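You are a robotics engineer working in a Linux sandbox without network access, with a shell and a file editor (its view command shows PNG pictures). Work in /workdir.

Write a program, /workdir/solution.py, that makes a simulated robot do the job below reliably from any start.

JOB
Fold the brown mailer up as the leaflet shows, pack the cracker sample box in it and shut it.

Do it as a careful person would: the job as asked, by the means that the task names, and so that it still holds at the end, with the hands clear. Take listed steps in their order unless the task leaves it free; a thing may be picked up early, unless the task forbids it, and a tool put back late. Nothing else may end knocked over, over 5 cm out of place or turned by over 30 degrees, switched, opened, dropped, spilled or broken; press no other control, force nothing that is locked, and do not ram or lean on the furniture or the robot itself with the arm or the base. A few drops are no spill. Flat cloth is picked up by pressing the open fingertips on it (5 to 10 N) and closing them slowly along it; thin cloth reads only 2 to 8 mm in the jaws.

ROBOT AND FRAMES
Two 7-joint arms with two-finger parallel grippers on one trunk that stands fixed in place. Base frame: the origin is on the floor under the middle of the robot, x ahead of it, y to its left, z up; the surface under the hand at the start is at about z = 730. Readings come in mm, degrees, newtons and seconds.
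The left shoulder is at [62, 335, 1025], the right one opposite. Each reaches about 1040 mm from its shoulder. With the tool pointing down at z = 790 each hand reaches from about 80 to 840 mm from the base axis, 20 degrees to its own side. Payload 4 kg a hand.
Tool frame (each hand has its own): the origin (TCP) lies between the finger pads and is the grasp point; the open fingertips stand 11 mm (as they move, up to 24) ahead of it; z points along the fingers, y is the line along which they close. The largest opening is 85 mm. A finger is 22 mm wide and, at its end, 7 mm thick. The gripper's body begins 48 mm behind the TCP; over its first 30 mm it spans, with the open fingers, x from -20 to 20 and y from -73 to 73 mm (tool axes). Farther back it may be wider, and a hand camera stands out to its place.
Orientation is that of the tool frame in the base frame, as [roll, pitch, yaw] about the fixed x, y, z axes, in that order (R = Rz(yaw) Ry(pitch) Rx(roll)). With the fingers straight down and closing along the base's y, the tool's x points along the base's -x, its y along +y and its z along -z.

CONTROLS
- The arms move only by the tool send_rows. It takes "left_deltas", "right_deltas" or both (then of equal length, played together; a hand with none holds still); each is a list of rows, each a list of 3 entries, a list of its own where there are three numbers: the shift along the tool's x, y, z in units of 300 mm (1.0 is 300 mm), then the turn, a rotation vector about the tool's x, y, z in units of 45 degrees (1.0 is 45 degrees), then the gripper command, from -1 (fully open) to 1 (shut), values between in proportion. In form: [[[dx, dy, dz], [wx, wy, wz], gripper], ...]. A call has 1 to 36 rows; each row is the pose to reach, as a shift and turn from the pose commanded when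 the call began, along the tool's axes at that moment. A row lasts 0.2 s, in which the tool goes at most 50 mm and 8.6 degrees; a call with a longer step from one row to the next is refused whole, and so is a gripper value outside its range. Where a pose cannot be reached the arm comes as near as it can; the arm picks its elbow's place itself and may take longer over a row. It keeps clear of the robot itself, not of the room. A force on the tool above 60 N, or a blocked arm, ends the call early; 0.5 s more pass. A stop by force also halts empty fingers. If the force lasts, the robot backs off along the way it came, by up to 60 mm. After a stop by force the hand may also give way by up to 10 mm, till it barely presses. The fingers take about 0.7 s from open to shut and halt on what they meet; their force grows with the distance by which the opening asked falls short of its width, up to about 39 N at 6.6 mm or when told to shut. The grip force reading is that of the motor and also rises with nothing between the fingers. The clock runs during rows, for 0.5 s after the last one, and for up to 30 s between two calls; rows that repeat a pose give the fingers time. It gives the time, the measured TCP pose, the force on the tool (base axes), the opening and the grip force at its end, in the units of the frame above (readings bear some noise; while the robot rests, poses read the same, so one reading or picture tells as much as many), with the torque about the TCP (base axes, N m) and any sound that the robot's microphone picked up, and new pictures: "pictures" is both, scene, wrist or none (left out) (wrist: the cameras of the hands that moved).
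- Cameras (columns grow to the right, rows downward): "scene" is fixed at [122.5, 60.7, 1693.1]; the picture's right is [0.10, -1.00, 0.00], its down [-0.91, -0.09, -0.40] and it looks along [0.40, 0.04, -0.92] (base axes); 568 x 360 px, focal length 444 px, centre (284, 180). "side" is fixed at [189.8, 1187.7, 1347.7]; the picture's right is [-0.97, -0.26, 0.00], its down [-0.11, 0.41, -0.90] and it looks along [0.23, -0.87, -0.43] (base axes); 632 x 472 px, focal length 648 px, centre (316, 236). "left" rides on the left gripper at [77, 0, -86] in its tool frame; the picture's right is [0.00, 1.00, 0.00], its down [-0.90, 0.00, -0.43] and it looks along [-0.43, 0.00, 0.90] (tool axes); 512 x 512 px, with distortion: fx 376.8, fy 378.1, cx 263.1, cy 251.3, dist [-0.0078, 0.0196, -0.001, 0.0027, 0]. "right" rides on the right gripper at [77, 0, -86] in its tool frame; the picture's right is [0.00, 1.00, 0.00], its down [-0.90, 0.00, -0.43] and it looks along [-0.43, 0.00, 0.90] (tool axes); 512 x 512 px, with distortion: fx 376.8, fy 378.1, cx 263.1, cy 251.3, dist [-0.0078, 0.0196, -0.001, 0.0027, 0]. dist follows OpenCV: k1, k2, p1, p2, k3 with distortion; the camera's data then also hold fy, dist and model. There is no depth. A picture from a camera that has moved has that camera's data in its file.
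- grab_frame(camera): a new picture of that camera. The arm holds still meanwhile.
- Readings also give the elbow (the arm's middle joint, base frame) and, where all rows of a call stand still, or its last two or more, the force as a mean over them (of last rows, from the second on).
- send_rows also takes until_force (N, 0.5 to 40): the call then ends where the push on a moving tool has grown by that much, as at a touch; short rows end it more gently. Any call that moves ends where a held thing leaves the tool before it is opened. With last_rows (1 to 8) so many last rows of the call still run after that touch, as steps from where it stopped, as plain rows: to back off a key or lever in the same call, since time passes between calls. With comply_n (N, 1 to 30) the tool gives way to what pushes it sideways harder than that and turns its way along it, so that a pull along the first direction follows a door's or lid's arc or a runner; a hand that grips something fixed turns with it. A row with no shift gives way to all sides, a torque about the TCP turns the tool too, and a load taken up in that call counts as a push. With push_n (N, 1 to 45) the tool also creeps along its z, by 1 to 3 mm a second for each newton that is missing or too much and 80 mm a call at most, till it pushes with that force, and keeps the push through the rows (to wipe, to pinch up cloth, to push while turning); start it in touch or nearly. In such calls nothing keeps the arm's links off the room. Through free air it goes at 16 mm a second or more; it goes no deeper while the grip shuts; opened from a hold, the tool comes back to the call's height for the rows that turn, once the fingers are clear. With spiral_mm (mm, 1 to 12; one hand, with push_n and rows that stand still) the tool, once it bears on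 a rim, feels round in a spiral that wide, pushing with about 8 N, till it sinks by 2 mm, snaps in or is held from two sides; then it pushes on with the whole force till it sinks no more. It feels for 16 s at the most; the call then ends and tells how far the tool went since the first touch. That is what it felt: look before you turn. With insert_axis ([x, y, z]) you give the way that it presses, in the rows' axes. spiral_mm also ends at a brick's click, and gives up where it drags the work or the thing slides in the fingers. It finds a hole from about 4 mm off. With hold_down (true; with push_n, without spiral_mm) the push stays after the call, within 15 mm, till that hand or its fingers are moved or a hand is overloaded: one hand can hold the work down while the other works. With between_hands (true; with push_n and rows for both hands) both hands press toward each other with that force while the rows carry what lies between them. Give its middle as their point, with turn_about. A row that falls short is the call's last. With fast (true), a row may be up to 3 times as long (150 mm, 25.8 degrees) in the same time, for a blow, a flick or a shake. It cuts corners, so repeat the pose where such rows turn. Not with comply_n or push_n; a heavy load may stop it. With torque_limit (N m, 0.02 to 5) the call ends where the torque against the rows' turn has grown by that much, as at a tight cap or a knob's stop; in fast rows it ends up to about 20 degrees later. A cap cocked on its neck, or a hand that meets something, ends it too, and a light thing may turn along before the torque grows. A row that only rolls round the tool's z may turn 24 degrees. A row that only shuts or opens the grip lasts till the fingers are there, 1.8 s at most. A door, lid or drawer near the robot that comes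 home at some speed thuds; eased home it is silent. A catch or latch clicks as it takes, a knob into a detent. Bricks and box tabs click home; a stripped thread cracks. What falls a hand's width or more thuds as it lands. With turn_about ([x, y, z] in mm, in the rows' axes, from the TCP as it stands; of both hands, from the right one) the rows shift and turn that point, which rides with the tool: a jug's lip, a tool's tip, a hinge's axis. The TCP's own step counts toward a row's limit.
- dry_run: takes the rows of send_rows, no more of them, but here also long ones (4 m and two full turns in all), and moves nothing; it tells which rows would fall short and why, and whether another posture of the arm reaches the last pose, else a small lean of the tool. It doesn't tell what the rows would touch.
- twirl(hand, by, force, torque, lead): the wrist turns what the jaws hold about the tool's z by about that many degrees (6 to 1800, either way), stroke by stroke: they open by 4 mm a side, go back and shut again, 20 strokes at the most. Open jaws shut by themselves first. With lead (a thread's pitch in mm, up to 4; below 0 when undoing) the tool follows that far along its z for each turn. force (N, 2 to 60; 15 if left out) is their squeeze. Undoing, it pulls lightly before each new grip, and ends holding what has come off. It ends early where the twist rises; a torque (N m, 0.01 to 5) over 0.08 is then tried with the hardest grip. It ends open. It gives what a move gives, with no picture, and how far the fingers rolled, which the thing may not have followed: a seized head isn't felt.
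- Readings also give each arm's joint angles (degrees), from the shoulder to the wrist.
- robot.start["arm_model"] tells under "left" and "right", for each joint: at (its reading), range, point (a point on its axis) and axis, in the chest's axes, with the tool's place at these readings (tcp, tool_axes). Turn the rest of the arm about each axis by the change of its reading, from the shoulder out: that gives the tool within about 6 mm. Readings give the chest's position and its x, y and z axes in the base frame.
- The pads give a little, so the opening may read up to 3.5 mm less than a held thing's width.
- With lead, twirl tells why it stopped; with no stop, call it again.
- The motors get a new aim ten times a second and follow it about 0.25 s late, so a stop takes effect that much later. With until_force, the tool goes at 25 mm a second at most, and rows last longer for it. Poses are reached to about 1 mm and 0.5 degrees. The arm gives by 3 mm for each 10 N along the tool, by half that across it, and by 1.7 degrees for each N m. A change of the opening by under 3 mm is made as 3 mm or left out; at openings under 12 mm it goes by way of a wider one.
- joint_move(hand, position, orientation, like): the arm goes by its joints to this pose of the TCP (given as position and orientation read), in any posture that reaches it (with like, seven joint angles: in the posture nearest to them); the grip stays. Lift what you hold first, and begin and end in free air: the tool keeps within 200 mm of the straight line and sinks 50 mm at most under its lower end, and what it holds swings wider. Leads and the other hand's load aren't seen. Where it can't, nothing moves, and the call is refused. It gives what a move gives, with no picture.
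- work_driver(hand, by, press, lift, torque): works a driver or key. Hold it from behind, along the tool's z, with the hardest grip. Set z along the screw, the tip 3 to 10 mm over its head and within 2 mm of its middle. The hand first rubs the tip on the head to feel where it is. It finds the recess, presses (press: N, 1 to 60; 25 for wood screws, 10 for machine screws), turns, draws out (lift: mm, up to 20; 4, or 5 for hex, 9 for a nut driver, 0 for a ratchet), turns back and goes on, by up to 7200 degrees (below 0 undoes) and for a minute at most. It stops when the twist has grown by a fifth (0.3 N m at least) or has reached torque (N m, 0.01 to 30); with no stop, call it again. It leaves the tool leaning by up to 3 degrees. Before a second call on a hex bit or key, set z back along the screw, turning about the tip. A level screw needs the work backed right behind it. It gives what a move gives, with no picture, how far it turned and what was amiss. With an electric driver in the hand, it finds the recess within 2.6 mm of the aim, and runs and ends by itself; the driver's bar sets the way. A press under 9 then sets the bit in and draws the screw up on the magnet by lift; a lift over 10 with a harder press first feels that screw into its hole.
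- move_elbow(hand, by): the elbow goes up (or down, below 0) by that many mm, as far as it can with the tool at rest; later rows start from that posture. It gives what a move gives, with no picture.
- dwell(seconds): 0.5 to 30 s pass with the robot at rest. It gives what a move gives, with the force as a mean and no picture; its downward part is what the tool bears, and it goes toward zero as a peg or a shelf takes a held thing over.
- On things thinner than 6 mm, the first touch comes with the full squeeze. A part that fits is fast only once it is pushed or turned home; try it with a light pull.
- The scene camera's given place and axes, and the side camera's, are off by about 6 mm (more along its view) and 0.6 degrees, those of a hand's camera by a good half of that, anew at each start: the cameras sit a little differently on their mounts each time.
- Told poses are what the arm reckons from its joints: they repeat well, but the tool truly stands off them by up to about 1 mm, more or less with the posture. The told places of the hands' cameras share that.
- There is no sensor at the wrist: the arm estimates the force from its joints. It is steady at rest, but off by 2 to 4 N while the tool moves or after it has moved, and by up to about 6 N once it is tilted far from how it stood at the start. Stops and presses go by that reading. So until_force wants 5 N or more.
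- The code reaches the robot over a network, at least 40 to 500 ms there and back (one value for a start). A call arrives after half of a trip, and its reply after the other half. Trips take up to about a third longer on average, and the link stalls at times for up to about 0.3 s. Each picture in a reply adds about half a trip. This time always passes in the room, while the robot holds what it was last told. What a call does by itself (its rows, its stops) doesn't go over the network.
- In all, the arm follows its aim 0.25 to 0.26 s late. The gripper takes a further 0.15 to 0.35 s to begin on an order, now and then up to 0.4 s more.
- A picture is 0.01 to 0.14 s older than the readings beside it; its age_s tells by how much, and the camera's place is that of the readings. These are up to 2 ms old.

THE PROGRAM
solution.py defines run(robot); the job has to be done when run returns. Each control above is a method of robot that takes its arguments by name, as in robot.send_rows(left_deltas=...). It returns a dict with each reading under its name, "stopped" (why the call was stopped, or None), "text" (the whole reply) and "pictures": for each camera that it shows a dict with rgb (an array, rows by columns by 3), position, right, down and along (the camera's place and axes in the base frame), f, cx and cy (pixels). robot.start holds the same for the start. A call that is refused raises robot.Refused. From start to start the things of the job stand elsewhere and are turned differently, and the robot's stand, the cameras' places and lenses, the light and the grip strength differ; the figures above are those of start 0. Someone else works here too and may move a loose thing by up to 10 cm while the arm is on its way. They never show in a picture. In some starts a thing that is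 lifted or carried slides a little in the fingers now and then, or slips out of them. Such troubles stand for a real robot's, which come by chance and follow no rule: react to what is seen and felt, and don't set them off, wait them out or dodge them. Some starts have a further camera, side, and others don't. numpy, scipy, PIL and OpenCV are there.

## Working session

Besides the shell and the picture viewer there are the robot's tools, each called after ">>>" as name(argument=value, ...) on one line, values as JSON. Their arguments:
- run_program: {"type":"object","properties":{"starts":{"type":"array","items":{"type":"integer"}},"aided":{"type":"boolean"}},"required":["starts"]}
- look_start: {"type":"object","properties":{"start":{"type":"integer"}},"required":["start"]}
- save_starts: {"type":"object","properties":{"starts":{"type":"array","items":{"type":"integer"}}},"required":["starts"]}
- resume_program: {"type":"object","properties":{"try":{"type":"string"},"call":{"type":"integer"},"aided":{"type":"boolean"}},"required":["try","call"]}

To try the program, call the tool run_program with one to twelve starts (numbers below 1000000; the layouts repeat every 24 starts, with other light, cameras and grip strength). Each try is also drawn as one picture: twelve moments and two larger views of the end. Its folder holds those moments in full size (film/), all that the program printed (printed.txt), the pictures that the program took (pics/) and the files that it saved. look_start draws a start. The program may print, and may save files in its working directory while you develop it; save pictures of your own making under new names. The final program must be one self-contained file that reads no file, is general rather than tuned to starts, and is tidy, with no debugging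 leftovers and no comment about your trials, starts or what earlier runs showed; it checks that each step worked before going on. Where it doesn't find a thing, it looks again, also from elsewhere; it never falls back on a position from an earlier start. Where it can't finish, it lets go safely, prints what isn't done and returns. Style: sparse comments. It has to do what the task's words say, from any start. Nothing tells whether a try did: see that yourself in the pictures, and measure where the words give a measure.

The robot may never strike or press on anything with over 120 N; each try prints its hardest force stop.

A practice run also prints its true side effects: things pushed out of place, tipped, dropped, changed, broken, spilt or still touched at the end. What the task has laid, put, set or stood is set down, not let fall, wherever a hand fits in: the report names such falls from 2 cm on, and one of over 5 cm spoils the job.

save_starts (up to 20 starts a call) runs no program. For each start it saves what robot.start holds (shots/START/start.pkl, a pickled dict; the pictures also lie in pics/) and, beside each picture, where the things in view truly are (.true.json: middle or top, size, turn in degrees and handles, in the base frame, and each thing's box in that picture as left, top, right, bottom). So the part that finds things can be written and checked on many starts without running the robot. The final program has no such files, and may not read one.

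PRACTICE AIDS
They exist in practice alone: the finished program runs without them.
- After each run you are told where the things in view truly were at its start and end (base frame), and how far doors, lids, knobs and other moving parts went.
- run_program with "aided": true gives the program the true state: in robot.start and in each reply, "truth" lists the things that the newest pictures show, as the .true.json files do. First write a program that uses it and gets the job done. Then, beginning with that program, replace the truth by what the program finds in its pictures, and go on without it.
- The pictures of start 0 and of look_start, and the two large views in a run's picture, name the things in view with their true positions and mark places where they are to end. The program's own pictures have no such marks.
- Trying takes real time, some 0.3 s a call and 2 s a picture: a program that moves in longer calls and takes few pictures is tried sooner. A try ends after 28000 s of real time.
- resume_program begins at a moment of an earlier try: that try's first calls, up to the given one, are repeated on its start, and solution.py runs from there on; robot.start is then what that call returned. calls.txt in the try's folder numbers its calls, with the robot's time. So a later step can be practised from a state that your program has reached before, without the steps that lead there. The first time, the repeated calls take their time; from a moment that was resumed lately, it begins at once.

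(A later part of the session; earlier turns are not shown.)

View /workdir/v/all0.png

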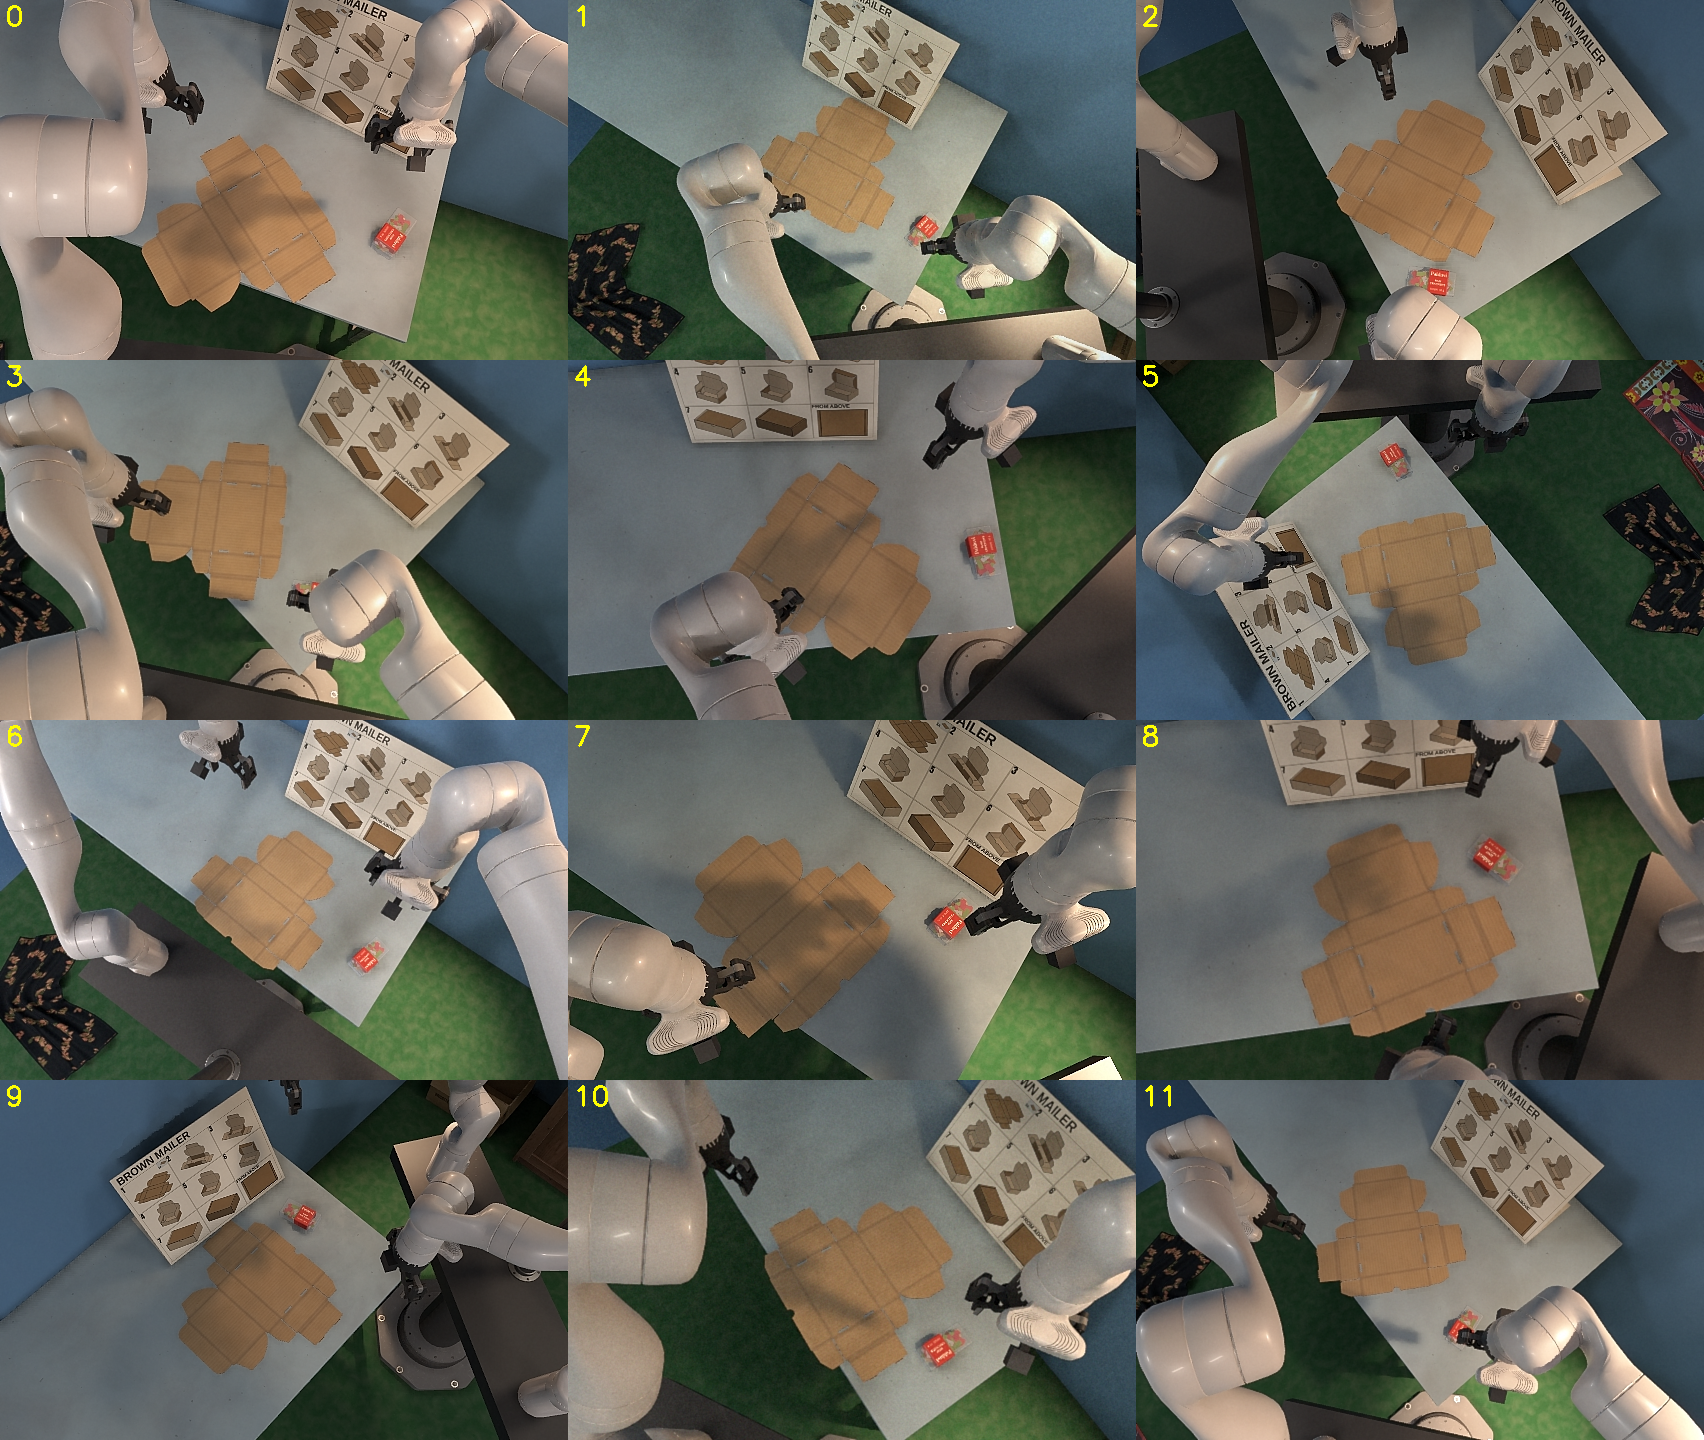

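View /workdir/v/all1.png

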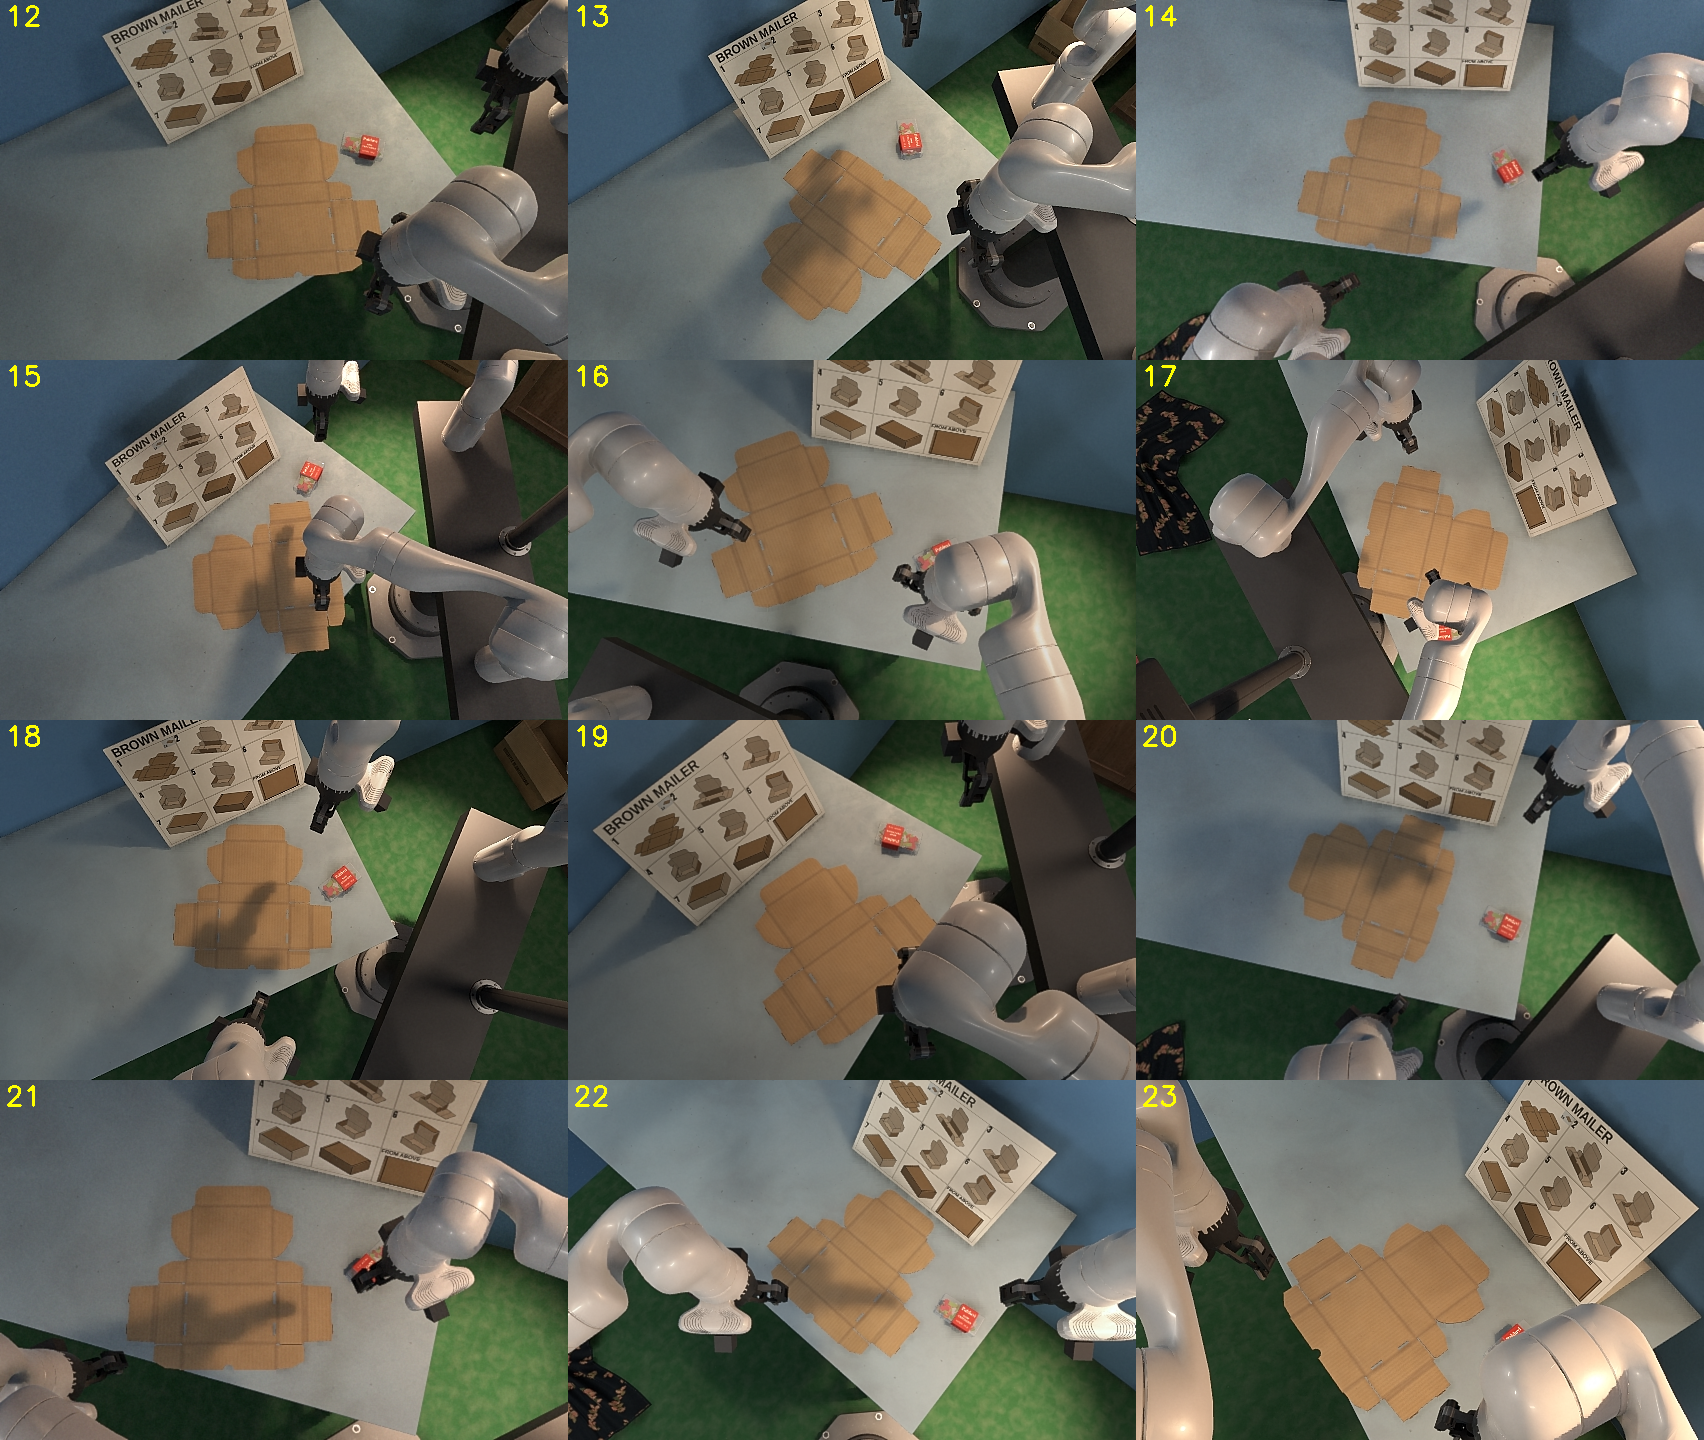

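```bash
cd /workdir; python3 -c "
import json,glob,pickle,numpy as np,cv2
acc={}
for i in range(24):
    th={}
    for f in glob.glob(f'shots/{i}/pics/*.true.json'):
        for t in json.load(open(f))['things']: th[t['name']]=t
    m=th['brown mailer']; a=np.radians(m['yaw']); R=np.array([[np.cos(a),-np.sin(a),0],[np.sin(a),np.cos(a),0],[0,0,1]]); c=np.array(m['centre'])
    for n,t in th.items():
        if n.startswith('brown mailer '):
            for k in ('centre','pivot','top'):
                if k in t: acc.setdefault((n,k),[]).append(R.T@(np.array(t[k])-c))
            if 'handles' in t: acc.setdefault((n,'handle'),[]).append(R.T@(np.array(t['handles'][0])-c))
            if 'axis' in t: acc.setdefault((n,'axis'),[]).append(R.T@(np.array(t['axis'])))
            if 'shut_open' in t: acc.setdefault((n,'so'),[]).append(np.array(t['shut_open']))
for k in sorted(acc): print(k,len(acc[k]),np.round(np.mean(acc[k],0),1))
"
python3 -c "
import cv2
im=cv2.imread('/workdir/shots/19/pics/000_scene.png')
cv2.imwrite('/workdir/v/a.png',cv2.resize(im[0:340,0:380],None,fx=3,fy=3,interpolation=cv2.INTER_CUBIC))
"
```

```text
('brown mailer back wall', 'axis') 23 [1. 0. 0.]
('brown mailer back wall', 'centre') 23 [-0.2 88.1  0. ]
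('brown mailer back wall', 'pivot') 23 [-0.3 61.4  0. ]
('brown mailer back wall', 'so') 23 [90.  0.]
('brown mailer front wall', 'axis') 21 [-1. -0.  0.]
('brown mailer front wall', 'centre') 21 [  0.  -87.6   0. ]
('brown mailer front wall', 'pivot') 21 [  0.  -61.4   0. ]
('brown mailer front wall', 'so') 21 [90.  0.]
('brown mailer inside', 'top') 24 [-0.2  3.9  2. ]
('brown mailer left back ear', 'axis') 20 [-0.  1.  0.]
('brown mailer left back ear', 'centre') 20 [-122.3   86.5    0. ]
('brown mailer left back ear', 'handle') 20 [-144.8   82.4    0. ]
('brown mailer left back ear', 'pivot') 20 [-95.1  88.5   0. ]
('brown mailer left back ear', 'so') 20 [90.  0.]
('brown mailer left front ear', 'axis') 23 [-0.  1.  0.]
('brown mailer left front ear', 'centre') 23 [-122.   -86.8    0. ]
('brown mailer left front ear', 'handle') 23 [-144.3  -83.     0. ]
('brown mailer left front ear', 'pivot') 23 [-94.8 -89.    0. ]
('brown mailer left front ear', 'so') 23 [90.  0.]
('brown mailer left inner wall', 'axis') 21 [-0.  1.  0.]
('brown mailer left inner wall', 'centre') 21 [-184.3   -0.3    0. ]
('brown mailer left inner wall', 'handle') 21 [-202.5   -0.3    0. ]
('brown mailer left inner wall', 'pivot') 21 [-158.2   -0.3    0. ]
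('brown mailer left inner wall', 'so') 21 [90.  0.]
('brown mailer left lid wing', 'axis') 13 [-0.  1.  0.]
('brown mailer left lid wing', 'centre') 13 [-106.8  175.8    0. ]
('brown mailer left lid wing', 'handle') 13 [-123.4  189.7    0. ]
('brown mailer left lid wing', 'pivot') 13 [-87.4 172.5   0. ]
('brown mailer left lid wing', 'so') 13 [90.  0.]
('brown mailer left outer wall', 'axis') 24 [-0.  1.  0.]
('brown mailer left outer wall', 'centre') 24 [-125.2   -0.3    0. ]
('brown mailer left outer wall', 'pivot') 24 [-98.3  -0.2   0. ]
('brown mailer left outer wall', 'so') 24 [90.  0.]
('brown mailer left wall top', 'axis') 22 [-0.  1.  0.]
('brown mailer left wall top', 'centre') 22 [-154.9   -0.3    0. ]
('brown mailer left wall top', 'pivot') 22 [-151.3   -0.3    0. ]
('brown mailer left wall top', 'so') 22 [90.  0.]
('brown mailer lid', 'axis') 14 [1. 0. 0.]
('brown mailer lid', 'centre') 14 [ -0.7 174.4   0. ]
('brown mailer lid', 'pivot') 14 [ -0.3 114.1   0. ]
('brown mailer lid', 'so') 14 [90.  0.]
('brown mailer right back ear', 'axis') 16 [ 0. -1.  0.]
('brown mailer right back ear', 'centre') 16 [121.9  87.1   0. ]
('brown mailer right back ear', 'handle') 16 [144.3  83.    0. ]
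('brown mailer right back ear', 'pivot') 16 [94.7 89.   0. ]
('brown mailer right back ear', 'so') 16 [90.  0.]
('brown mailer right front ear', 'axis') 20 [ 0. -1.  0.]
('brown mailer right front ear', 'centre') 20 [122.1 -86.7   0. ]
('brown mailer right front ear', 'handle') 20 [144.5 -82.7   0. ]
('brown mailer right front ear', 'pivot') 20 [ 94.9 -88.7   0. ]
('brown mailer right front ear', 'so') 20 [90.  0.]
('brown mailer right inner wall', 'axis') 22 [ 0. -1.  0.]
('brown mailer right inner wall', 'centre') 22 [184.    0.2   0. ]
('brown mailer right inner wall', 'handle') 22 [2.024e+02 2.000e-01 0.000e+00]
('brown mailer right inner wall', 'pivot') 22 [158.1   0.2   0. ]
('brown mailer right inner wall', 'so') 22 [90.  0.]
('brown mailer right lid wing', 'axis') 15 [ 0. -1.  0.]
('brown mailer right lid wing', 'centre') 15 [106.  176.6   0. ]
('brown mailer right lid wing', 'handle') 15 [122.7 190.2   0. ]
('brown mailer right lid wing', 'pivot') 15 [ 86.8 172.9   0. ]
('brown mailer right lid wing', 'so') 15 [90.  0.]
('brown mailer right outer wall', 'axis') 21 [ 0. -1.  0.]
('brown mailer right outer wall', 'centre') 21 [1.248e+02 1.000e-01 0.000e+00]
('brown mailer right outer wall', 'pivot') 21 [98.4  0.1  0. ]
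('brown mailer right outer wall', 'so') 21 [90.  0.]
('brown mailer right wall top', 'axis') 22 [ 0. -1.  0.]
('brown mailer right wall top', 'centre') 22 [154.9   0.2   0. ]
('brown mailer right wall top', 'pivot') 22 [151.2   0.2   0. ]
('brown mailer right wall top', 'so') 22 [90.  0.]
('brown mailer tuck flap', 'axis') 6 [1. 0. 0.]
('brown mailer tuck flap', 'centre') 6 [ -0.5 257.1   0. ]
('brown mailer tuck flap', 'handle') 6 [ -0.5 272.4   0. ]
('brown mailer tuck flap', 'pivot') 6 [ -0.6 234.1   0. ]
('brown mailer tuck flap', 'so') 6 [90.  0.]
```

View /workdir/v/a.png

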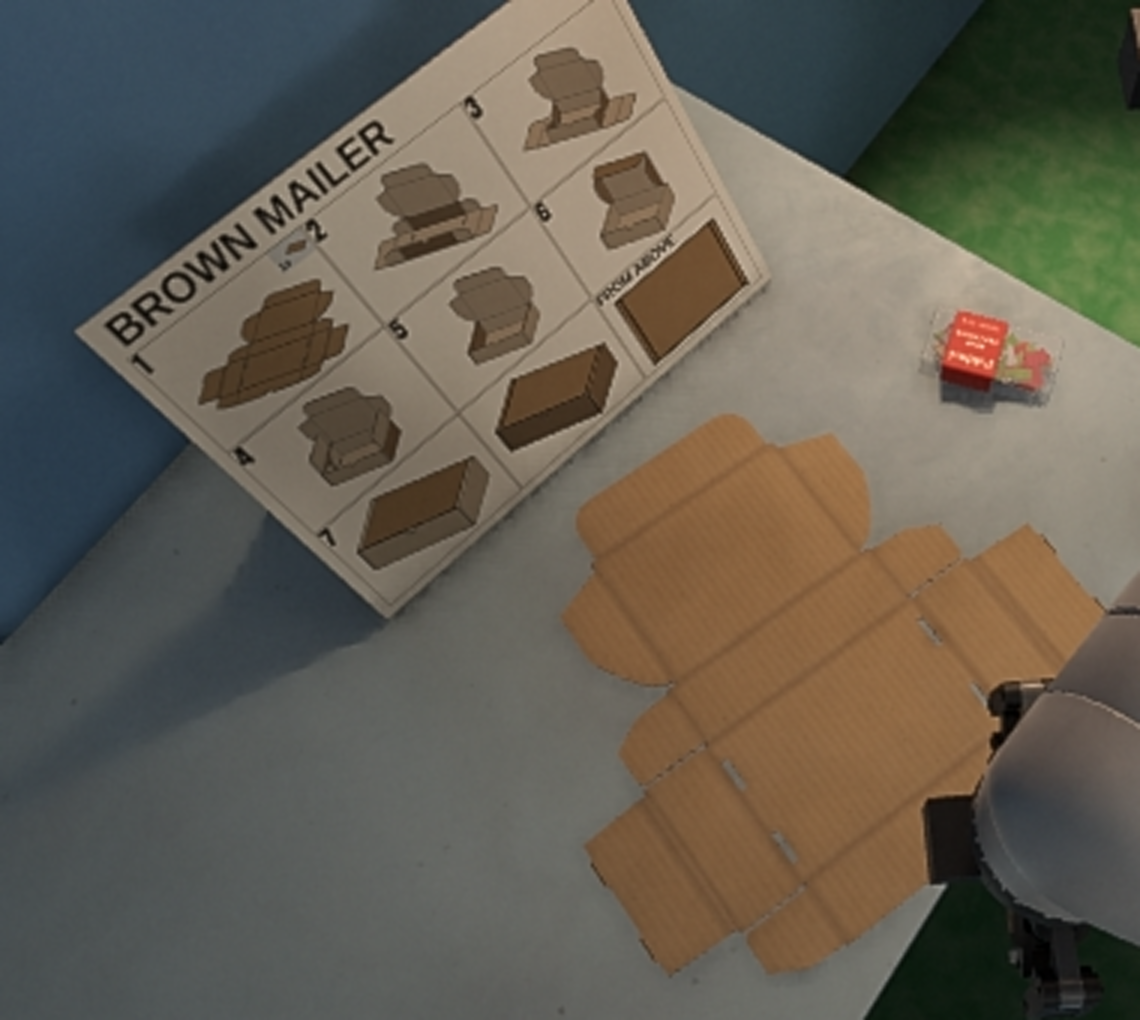

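```bash
mkdir -p /workdir/dev; cd /workdir; cat > dev/lib0.py <<'EOF'
import numpy as np, cv2
from scipy.spatial.transform import Rotation as Rot

def unit(v):
    v=np.asarray(v,float); return v/np.linalg.norm(v)
def frame(z,x):
    z=unit(z); x=np.asarray(x,float); x=unit(x-z*(x@z)); return np.column_stack([x,np.cross(z,x),z])
def rot(axis,deg): return Rot.from_rotvec(unit(axis)*np.radians(deg)).as_matrix()

class Bot:
    def __init__(s,robot):
        s.r=robot; s.last=robot.start; s.cmd={}; s.g={}
        for h in ('left','right'):
            s.cmd[h]=s.pose(h); s.g[h]=s.last[h+'_grip_width']
    def pose(s,h):
        return np.array(s.last[h+'_position'],float),Rot.from_euler('xyz',s.last[h+'_orientation'],degrees=True).as_matrix()
    def force(s,h): return np.array(s.last[h+'_contact_force'])
    def path(s,h,way,step=40,turn=8):
        p,R=s.cmd[h]; g=s.g[h]; out=[]
        for w in way:
            p1=p if w[0] is None else np.asarray(w[0],float); R1=R if w[1] is None else w[1]; g=g if len(w)<3 or w[2] is None else w[2]
            rv=Rot.from_matrix(R.T@R1).as_rotvec()
            n=max(1,int(np.ceil(max(np.linalg.norm(p1-p)/step,np.degrees(np.linalg.norm(rv))/turn)-1e-6)))
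            for i in range(1,n+1): out.append((p+(p1-p)*i/n,R@Rot.from_rotvec(rv*i/n).as_matrix(),g))
            p,R=p1,R1
        return out
    def rows(s,h,path):
        p0,R0=s.cmd[h]
        return [[(R0.T@(p-p0)/300).tolist(),(Rot.from_matrix(R0.T@R).as_rotvec()/np.radians(45)).tolist(),float(np.clip(1-2*g/85,-1,1))] for p,R,g in path]
    def play(s,paths,**kw):
        n=max(len(v) for v in paths.values())
        paths={h:v+[v[-1]]*(n-len(v)) for h,v in paths.items()}
        pics=kw.pop('pictures',None)
        for i in range(0,n,36):
            a={h+'_deltas':s.rows(h,v[i:i+36]) for h,v in paths.items()}
            if pics and i+36>=n: a['pictures']=pics
            s.last=s.r.send_rows(**a,**kw)
            for h,v in paths.items():
                e=v[min(i+36,n)-1]; s.cmd[h]=(e[0],e[1]); s.g[h]=e[2]
            if s.last['stopped']:
                print('STOPPED',s.last['stopped'])
                for h in paths: s.cmd[h]=s.pose(h)
                break
        return s.last
    def go(s,h,*way,step=40,turn=8,**kw): return s.play({h:s.path(h,way,step,turn)},**kw)
EOF
cat > dev/e1.py <<'EOF'
def cam_pose(eye,target,up):
    al=unit(np.array(target,float)-eye); 
    C=frame(al,up)
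    R=C@rot([0,1,0],25.5)
    return np.array(eye,float)-R@np.array([77,0,-86.]),R
def run(robot):
    b=Bot(robot)
    print(robot.start.get('truth'))
    n=np.array([np.cos(np.radians(154)),np.sin(np.radians(154)),0]); t=np.array([n[1],-n[0],0])
    c=np.array([805,-49,863.]); nn=unit(n*0.85+np.array([0,0,.55]))
    for off,dz,d in ((0,10,420),(-130,50,240),(0,50,240),(130,50,240),(130,-40,240),(0,-40,240),(-130,-40,240)):
        tg=c+t*off+np.array([0,0,dz])-n*dz*0.6
        p,R=cam_pose(tg+nn*d,tg,[0,0,1])
        if off==0 and d==420:
            b.go('left',([400,450,1100],None))
            r=robot.joint_move(hand='right',position=p.tolist(),orientation=Rot.from_matrix(R).as_euler('xyz',degrees=True).tolist()); b.last=r; b.cmd['right']=b.pose('right')
        r=b.go('right',(p,R),pictures='wrist'); print(r['text'])
    b.go('right',([400,-300,1100],None))
    for x,y in ((470,150),(380,280),(560,220),(380,70),(520,80)):
        R=frame([0,0,-1],[-1,0,0])@rot([0,1,0],25.5)
        p=np.array([x,y,1050.])-R@np.array([77,0,-86.])
        r=b.go('left',(p,R),pictures='wrist')
    r=b.go('left',(np.array([440,190,1250.])-R@np.array([77,0,-86.]),R),pictures='both')
EOF
cat dev/lib0.py dev/e1.py > solution.py
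```

```text
(no output)
```

>>> run_program(starts=[0], aided=true)

```text
start 0: the program ran to its end; ended at 53 s after 16 calls; force stops 0; side effects: none; picture: runs/003_start0/film.png
truly, at the start (base frame, mm): brown mailer middle [466.0, 148.0, 731.0], turned 38.0 degrees; cracker sample box middle [438.0, -148.0, 744.0], turned 147.0 degrees; brown mailer inside top [464.0, 151.0, 733.0], turned 38.0 degrees; brown mailer right back ear middle [509.0, 292.0, 731.0], turned to 0.0 degrees (shut 90.0, open 0.0); brown mailer left front ear middle [424.0, 5.0, 731.0], turned to -0.0 degrees (shut 90.0, open 0.0); brown mailer right wall top middle [588.0, 244.0, 731.0], turned to 0.0 degrees (shut 90.0, open 0.0); brown mailer right inner wall middle [611.0, 262.0, 731.0], turned to 0.0 degrees (shut 90.0, open 0.0); brown mailer right lid wing middle [441.0, 353.0, 731.0], turned to 0.0 degrees (shut 90.0, open 0.0); brown mailer right outer wall middle [565.0, 225.0, 731.0], turned to 0.0 degrees (shut 90.0, open 0.0); brown mailer front wall middle [520.0, 79.0, 731.0], turned to 0.0 degrees (shut 90.0, open 0.0); mailer leaflet middle [805.0, -49.0, 863.0], turned -116.0 degrees; brown mailer back wall middle [412.0, 218.0, 731.0], turned to -0.0 degrees (shut 90.0, open 0.0); brown mailer lid middle [358.0, 285.0, 731.0], turned to -0.0 degrees (shut 90.0, open 0.0); brown mailer right front ear middle [616.0, 155.0, 731.0], turned to -0.0 degrees (shut 90.0, open 0.0); brown mailer left outer wall middle [368.0, 71.0, 731.0], turned to 0.0 degrees (shut 90.0, open 0.0); brown mailer left wall top middle [344.0, 53.0, 731.0], turned to 0.0 degrees (shut 90.0, open 0.0)
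truly, at the end (base frame, mm): brown mailer middle [466.0, 148.0, 731.0], turned 38.0 degrees; cracker sample box middle [438.0, -148.0, 744.0], turned 147.0 degrees; brown mailer inside top [464.0, 151.0, 733.0], turned 38.0 degrees; brown mailer back wall middle [412.0, 218.0, 731.0], turned to -0.0 degrees (shut 90.0, open 0.0); brown mailer front wall middle [520.0, 79.0, 731.0], turned to 0.0 degrees (shut 90.0, open 0.0); brown mailer left outer wall middle [368.0, 71.0, 731.0], turned to 0.0 degrees (shut 90.0, open 0.0); brown mailer right outer wall middle [565.0, 225.0, 731.0], turned to 0.0 degrees (shut 90.0, open 0.0); brown mailer left back ear middle [317.0, 141.0, 731.0], turned to 0.0 degrees (shut 90.0, open 0.0); brown mailer left wall top middle [344.0, 53.0, 731.0], turned to 0.0 degrees (shut 90.0, open 0.0); brown mailer left front ear middle [424.0, 5.0, 731.0], turned to -0.0 degrees (shut 90.0, open 0.0); brown mailer right back ear middle [509.0, 292.0, 731.0], turned to 0.0 degrees (shut 90.0, open 0.0); brown mailer right front ear middle [616.0, 155.0, 731.0], turned to -0.0 degrees (shut 90.0, open 0.0); brown mailer right wall top middle [588.0, 244.0, 731.0], turned to 0.0 degrees (shut 90.0, open 0.0); brown mailer lid middle [358.0, 285.0, 731.0], turned to -0.0 degrees (shut 90.0, open 0.0); brown mailer left inner wall middle [321.0, 34.0, 731.0], turned to 0.0 degrees (shut 90.0, open 0.0); brown mailer right inner wall middle [611.0, 262.0, 731.0], turned to 0.0 degrees (shut 90.0, open 0.0)
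truly, parts that move: brown mailer right back ear turns from 90 (shut) to 0 (open) degrees: 0 at the start, 0 to 0 on the way, 0 at the end; brown mailer left front ear turns from 90 (shut) to 0 (open) degrees: -0 at the start, -0 to -0 on the way, -0 at the end; brown mailer right wall top turns from 90 (shut) to 0 (open) degrees: 0 at the start, 0 to 0 on the way, 0 at the end; brown mailer right inner wall turns from 90 (shut) to 0 (open) degrees: 0 at the start, 0 to 0 on the way, 0 at the end; brown mailer right lid wing turns from 90 (shut) to 0 (open) degrees: 0 at the start, 0 to 0 on the way, 0 at the end; brown mailer right outer wall turns from 90 (shut) to 0 (open) degrees: 0 at the start, 0 to 0 on the way, 0 at the end; brown mailer front wall turns from 90 (shut) to 0 (open) degrees: 0 at the start, 0 to 0 on the way, 0 at the end; brown mailer back wall turns from 90 (shut) to 0 (open) degrees: -0 at the start, -0 to -0 on the way, -0 at the end
-0.2, 1069.1]
right joints allow a turn about the tool's z of: [70.0, -270.0]
chest position: [0.0, 0.1, 1024.9]
chest axes: [[1.0, 0.0, 0.0], [0.0, 1.0, 0.0], [0.0, 0.0, 1.0]]
time: 28.7
left_position: [399.9, 449.9, 1099.9]
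left_orientation: [180.0, 0.0, -179.9]
left_contact_force: [-1.0, -0.6, 0.6]
left_moment: [0.14, -0.34, -0.18]
left_grip_width: 85.0
left_gripper_force: 0.1
left_joint angles: [22.2, 7.5, 48.8, 90.8, -5.7, 84.3, -153.1]
left_elbow: [118.0, 314.0, 1440.9]
right_position: [728.7, 133.4, 868.0]
right_orientation: [-176.9, -82.7, -29.2]
right_contact_force: [-0.9, -1.1, -2.3]
right_moment: [-0.42, -0.48, -0.08]
right_grip_width: 85.0
right_gripper_force: 0.0
right_joint angles: [57.1, 91.3, 3.5, 18.6, 82.1, 80.1, -109.4]
right_elbow: [292.9, 20.0, 1015.0]
right joints allow a turn about the tool's z of: [60.0, -280.0]
chest position: [0.0, 0.1, 1024.9]
chest axes: [[1.0, 0.0, 0.0], [0.0, 1.0, 0.0], [0.0, 0.0, 1.0]]
time: 31.1
left_position: [400.0, 449.8, 1099.8]
left_orientation: [180.0, 0.0, -179.9]
left_contact_force: [-0.4, -0.6, 0.8]
left_moment: [0.17, -0.22, -0.18]
left_grip_width: 85.0
left_gripper_force: 0.0
left_joint angles: [22.2, 7.5, 48.8, 90.8, -5.7, 84.3, -153.1]
left_elbow: [118.0, 314.0, 1440.9]
right_position: [671.2, 16.3, 866.9]
right_orientation: [-177.1, -82.6, -29.0]
right_contact_force: [-0.8, 1.1, -1.9]
right_moment: [-0.31, -0.33, -0.36]
right_grip_width: 85.0
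right_gripper_force: 0.0
right_joint angles: [57.1, 71.4, 4.1, 72.0, 89.8, 76.1, -143.4]
right_elbow: [280.9, 2.2, 1158.9]
right joints allow a turn about the tool's z of: [30.0, -310.0]
chest position: [0.0, 0.1, 1024.9]
chest axes: [[1.0, -0.0001, 0.0], [0.0001, 1.0, 0.0], [0.0, 0.0, 1.0]]
time: 33.2
left_position: [400.0, 449.8, 1099.9]
left_orientation: [180.0, 0.0, -179.9]
left_contact_force: [-0.7, -0.4, 0.6]
left_moment: [0.16, -0.33, -0.12]
left_grip_width: 85.0
left_gripper_force: 0.1
left_joint angles: [22.2, 7.5, 48.8, 90.8, -5.7, 84.3, -153.1]
left_elbow: [118.0, 314.0, 1440.9]
right_position: [613.5, -100.1, 866.0]
right_orientation: [-176.8, -82.7, -29.3]
right_contact_force: [-0.7, -1.3, -1.5]
right_moment: [-0.16, -0.24, 0.12]
right_grip_width: 85.0
right_gripper_force: 0.1
right_joint angles: [56.1, 63.9, 5.2, 101.3, 96.9, 75.8, -166.2]
right_elbow: [275.1, -18.8, 1209.0]
right joints allow a turn about the tool's z of: [10.0, -340.0]
chest position: [0.0, 0.1, 1024.9]
chest axes: [[1.0, -0.0001, 0.0], [0.0001, 1.0, 0.0], [0.0, 0.0, 1.0]]
```

```bash
cd /workdir; ls runs/003_start0 runs/003_start0/*/; cat runs/003_start0/calls.txt; cat > dev/mont.py <<'EOF'
import sys,cv2,numpy as np,glob
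out=sys.argv[1]; cols=int(sys.argv[2]); sc=float(sys.argv[3]); fs=sys.argv[4:]
ims=[]
for f in fs:
    im=cv2.imread(f); im=cv2.resize(im,None,fx=sc,fy=sc,interpolation=cv2.INTER_CUBIC if sc>1 else cv2.INTER_AREA)
    cv2.putText(im,f.split('/')[-1][:-4],(3,15),0,0.5,(0,255,255),1); ims.append(im)
H=max(i.shape[0] for i in ims); W=max(i.shape[1] for i in ims)
rows=(len(ims)+cols-1)//cols
M=np.zeros((rows*H,cols*W,3),np.uint8)
for k,im in enumerate(ims): M[k//cols*H:k//cols*H+im.shape[0],k%cols*W:k%cols*W+im.shape[1]]=im
cv2.imwrite(out,M)
EOF
python3 dev/mont.py v/a.png 3 1.1 $(ls runs/003_start0/pics/*right.png | tail -7 | head -7); python3 dev/mont.py v/b.png 3 1.1 $(ls runs/003_start0/pics/*left.png | tail -6)
```

```text
runs/003_start0:
calls.txt
film
film.png
pics
printed.txt
solution.py

runs/003_start0/film/:
00_0s.png
01_17s.png
02_17s.png
03_24s.png
04_31s.png
05_37s.png
06_37s.png
07_43s.png
08_48s.png
09_52s.png
10_52s.png
11_53s.png

runs/003_start0/pics/:
000_left.json
000_left.png
000_right.json
000_right.png
000_scene.json
000_scene.png
000_side.json
000_side.png
004_right.json
004_right.png
005_right.json
005_right.png
006_right.json
006_right.png
008_right.json
008_right.png
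009_right.json
009_right.png
010_right.json
010_right.png
012_right.json
012_right.png
015_left.json
015_left.png
016_left.json
016_left.png
018_left.json
018_left.png
019_left.json
019_left.png
021_left.json
021_left.png
022_left.json
022_left.png
022_scene.json
022_scene.png
1 2.0 s send_rows
2 16.8 s joint_move
3 17.9 s send_rows
4 21.0 s send_rows
5 23.8 s send_rows
6 26.7 s send_rows
7 28.7 s send_rows
8 31.1 s send_rows
9 33.2 s send_rows
10 37.1 s send_rows
11 39.9 s send_rows
12 42.7 s send_rows
13 45.7 s send_rows
14 48.1 s send_rows
15 50.0 s send_rows
16 52.1 s send_rows
```

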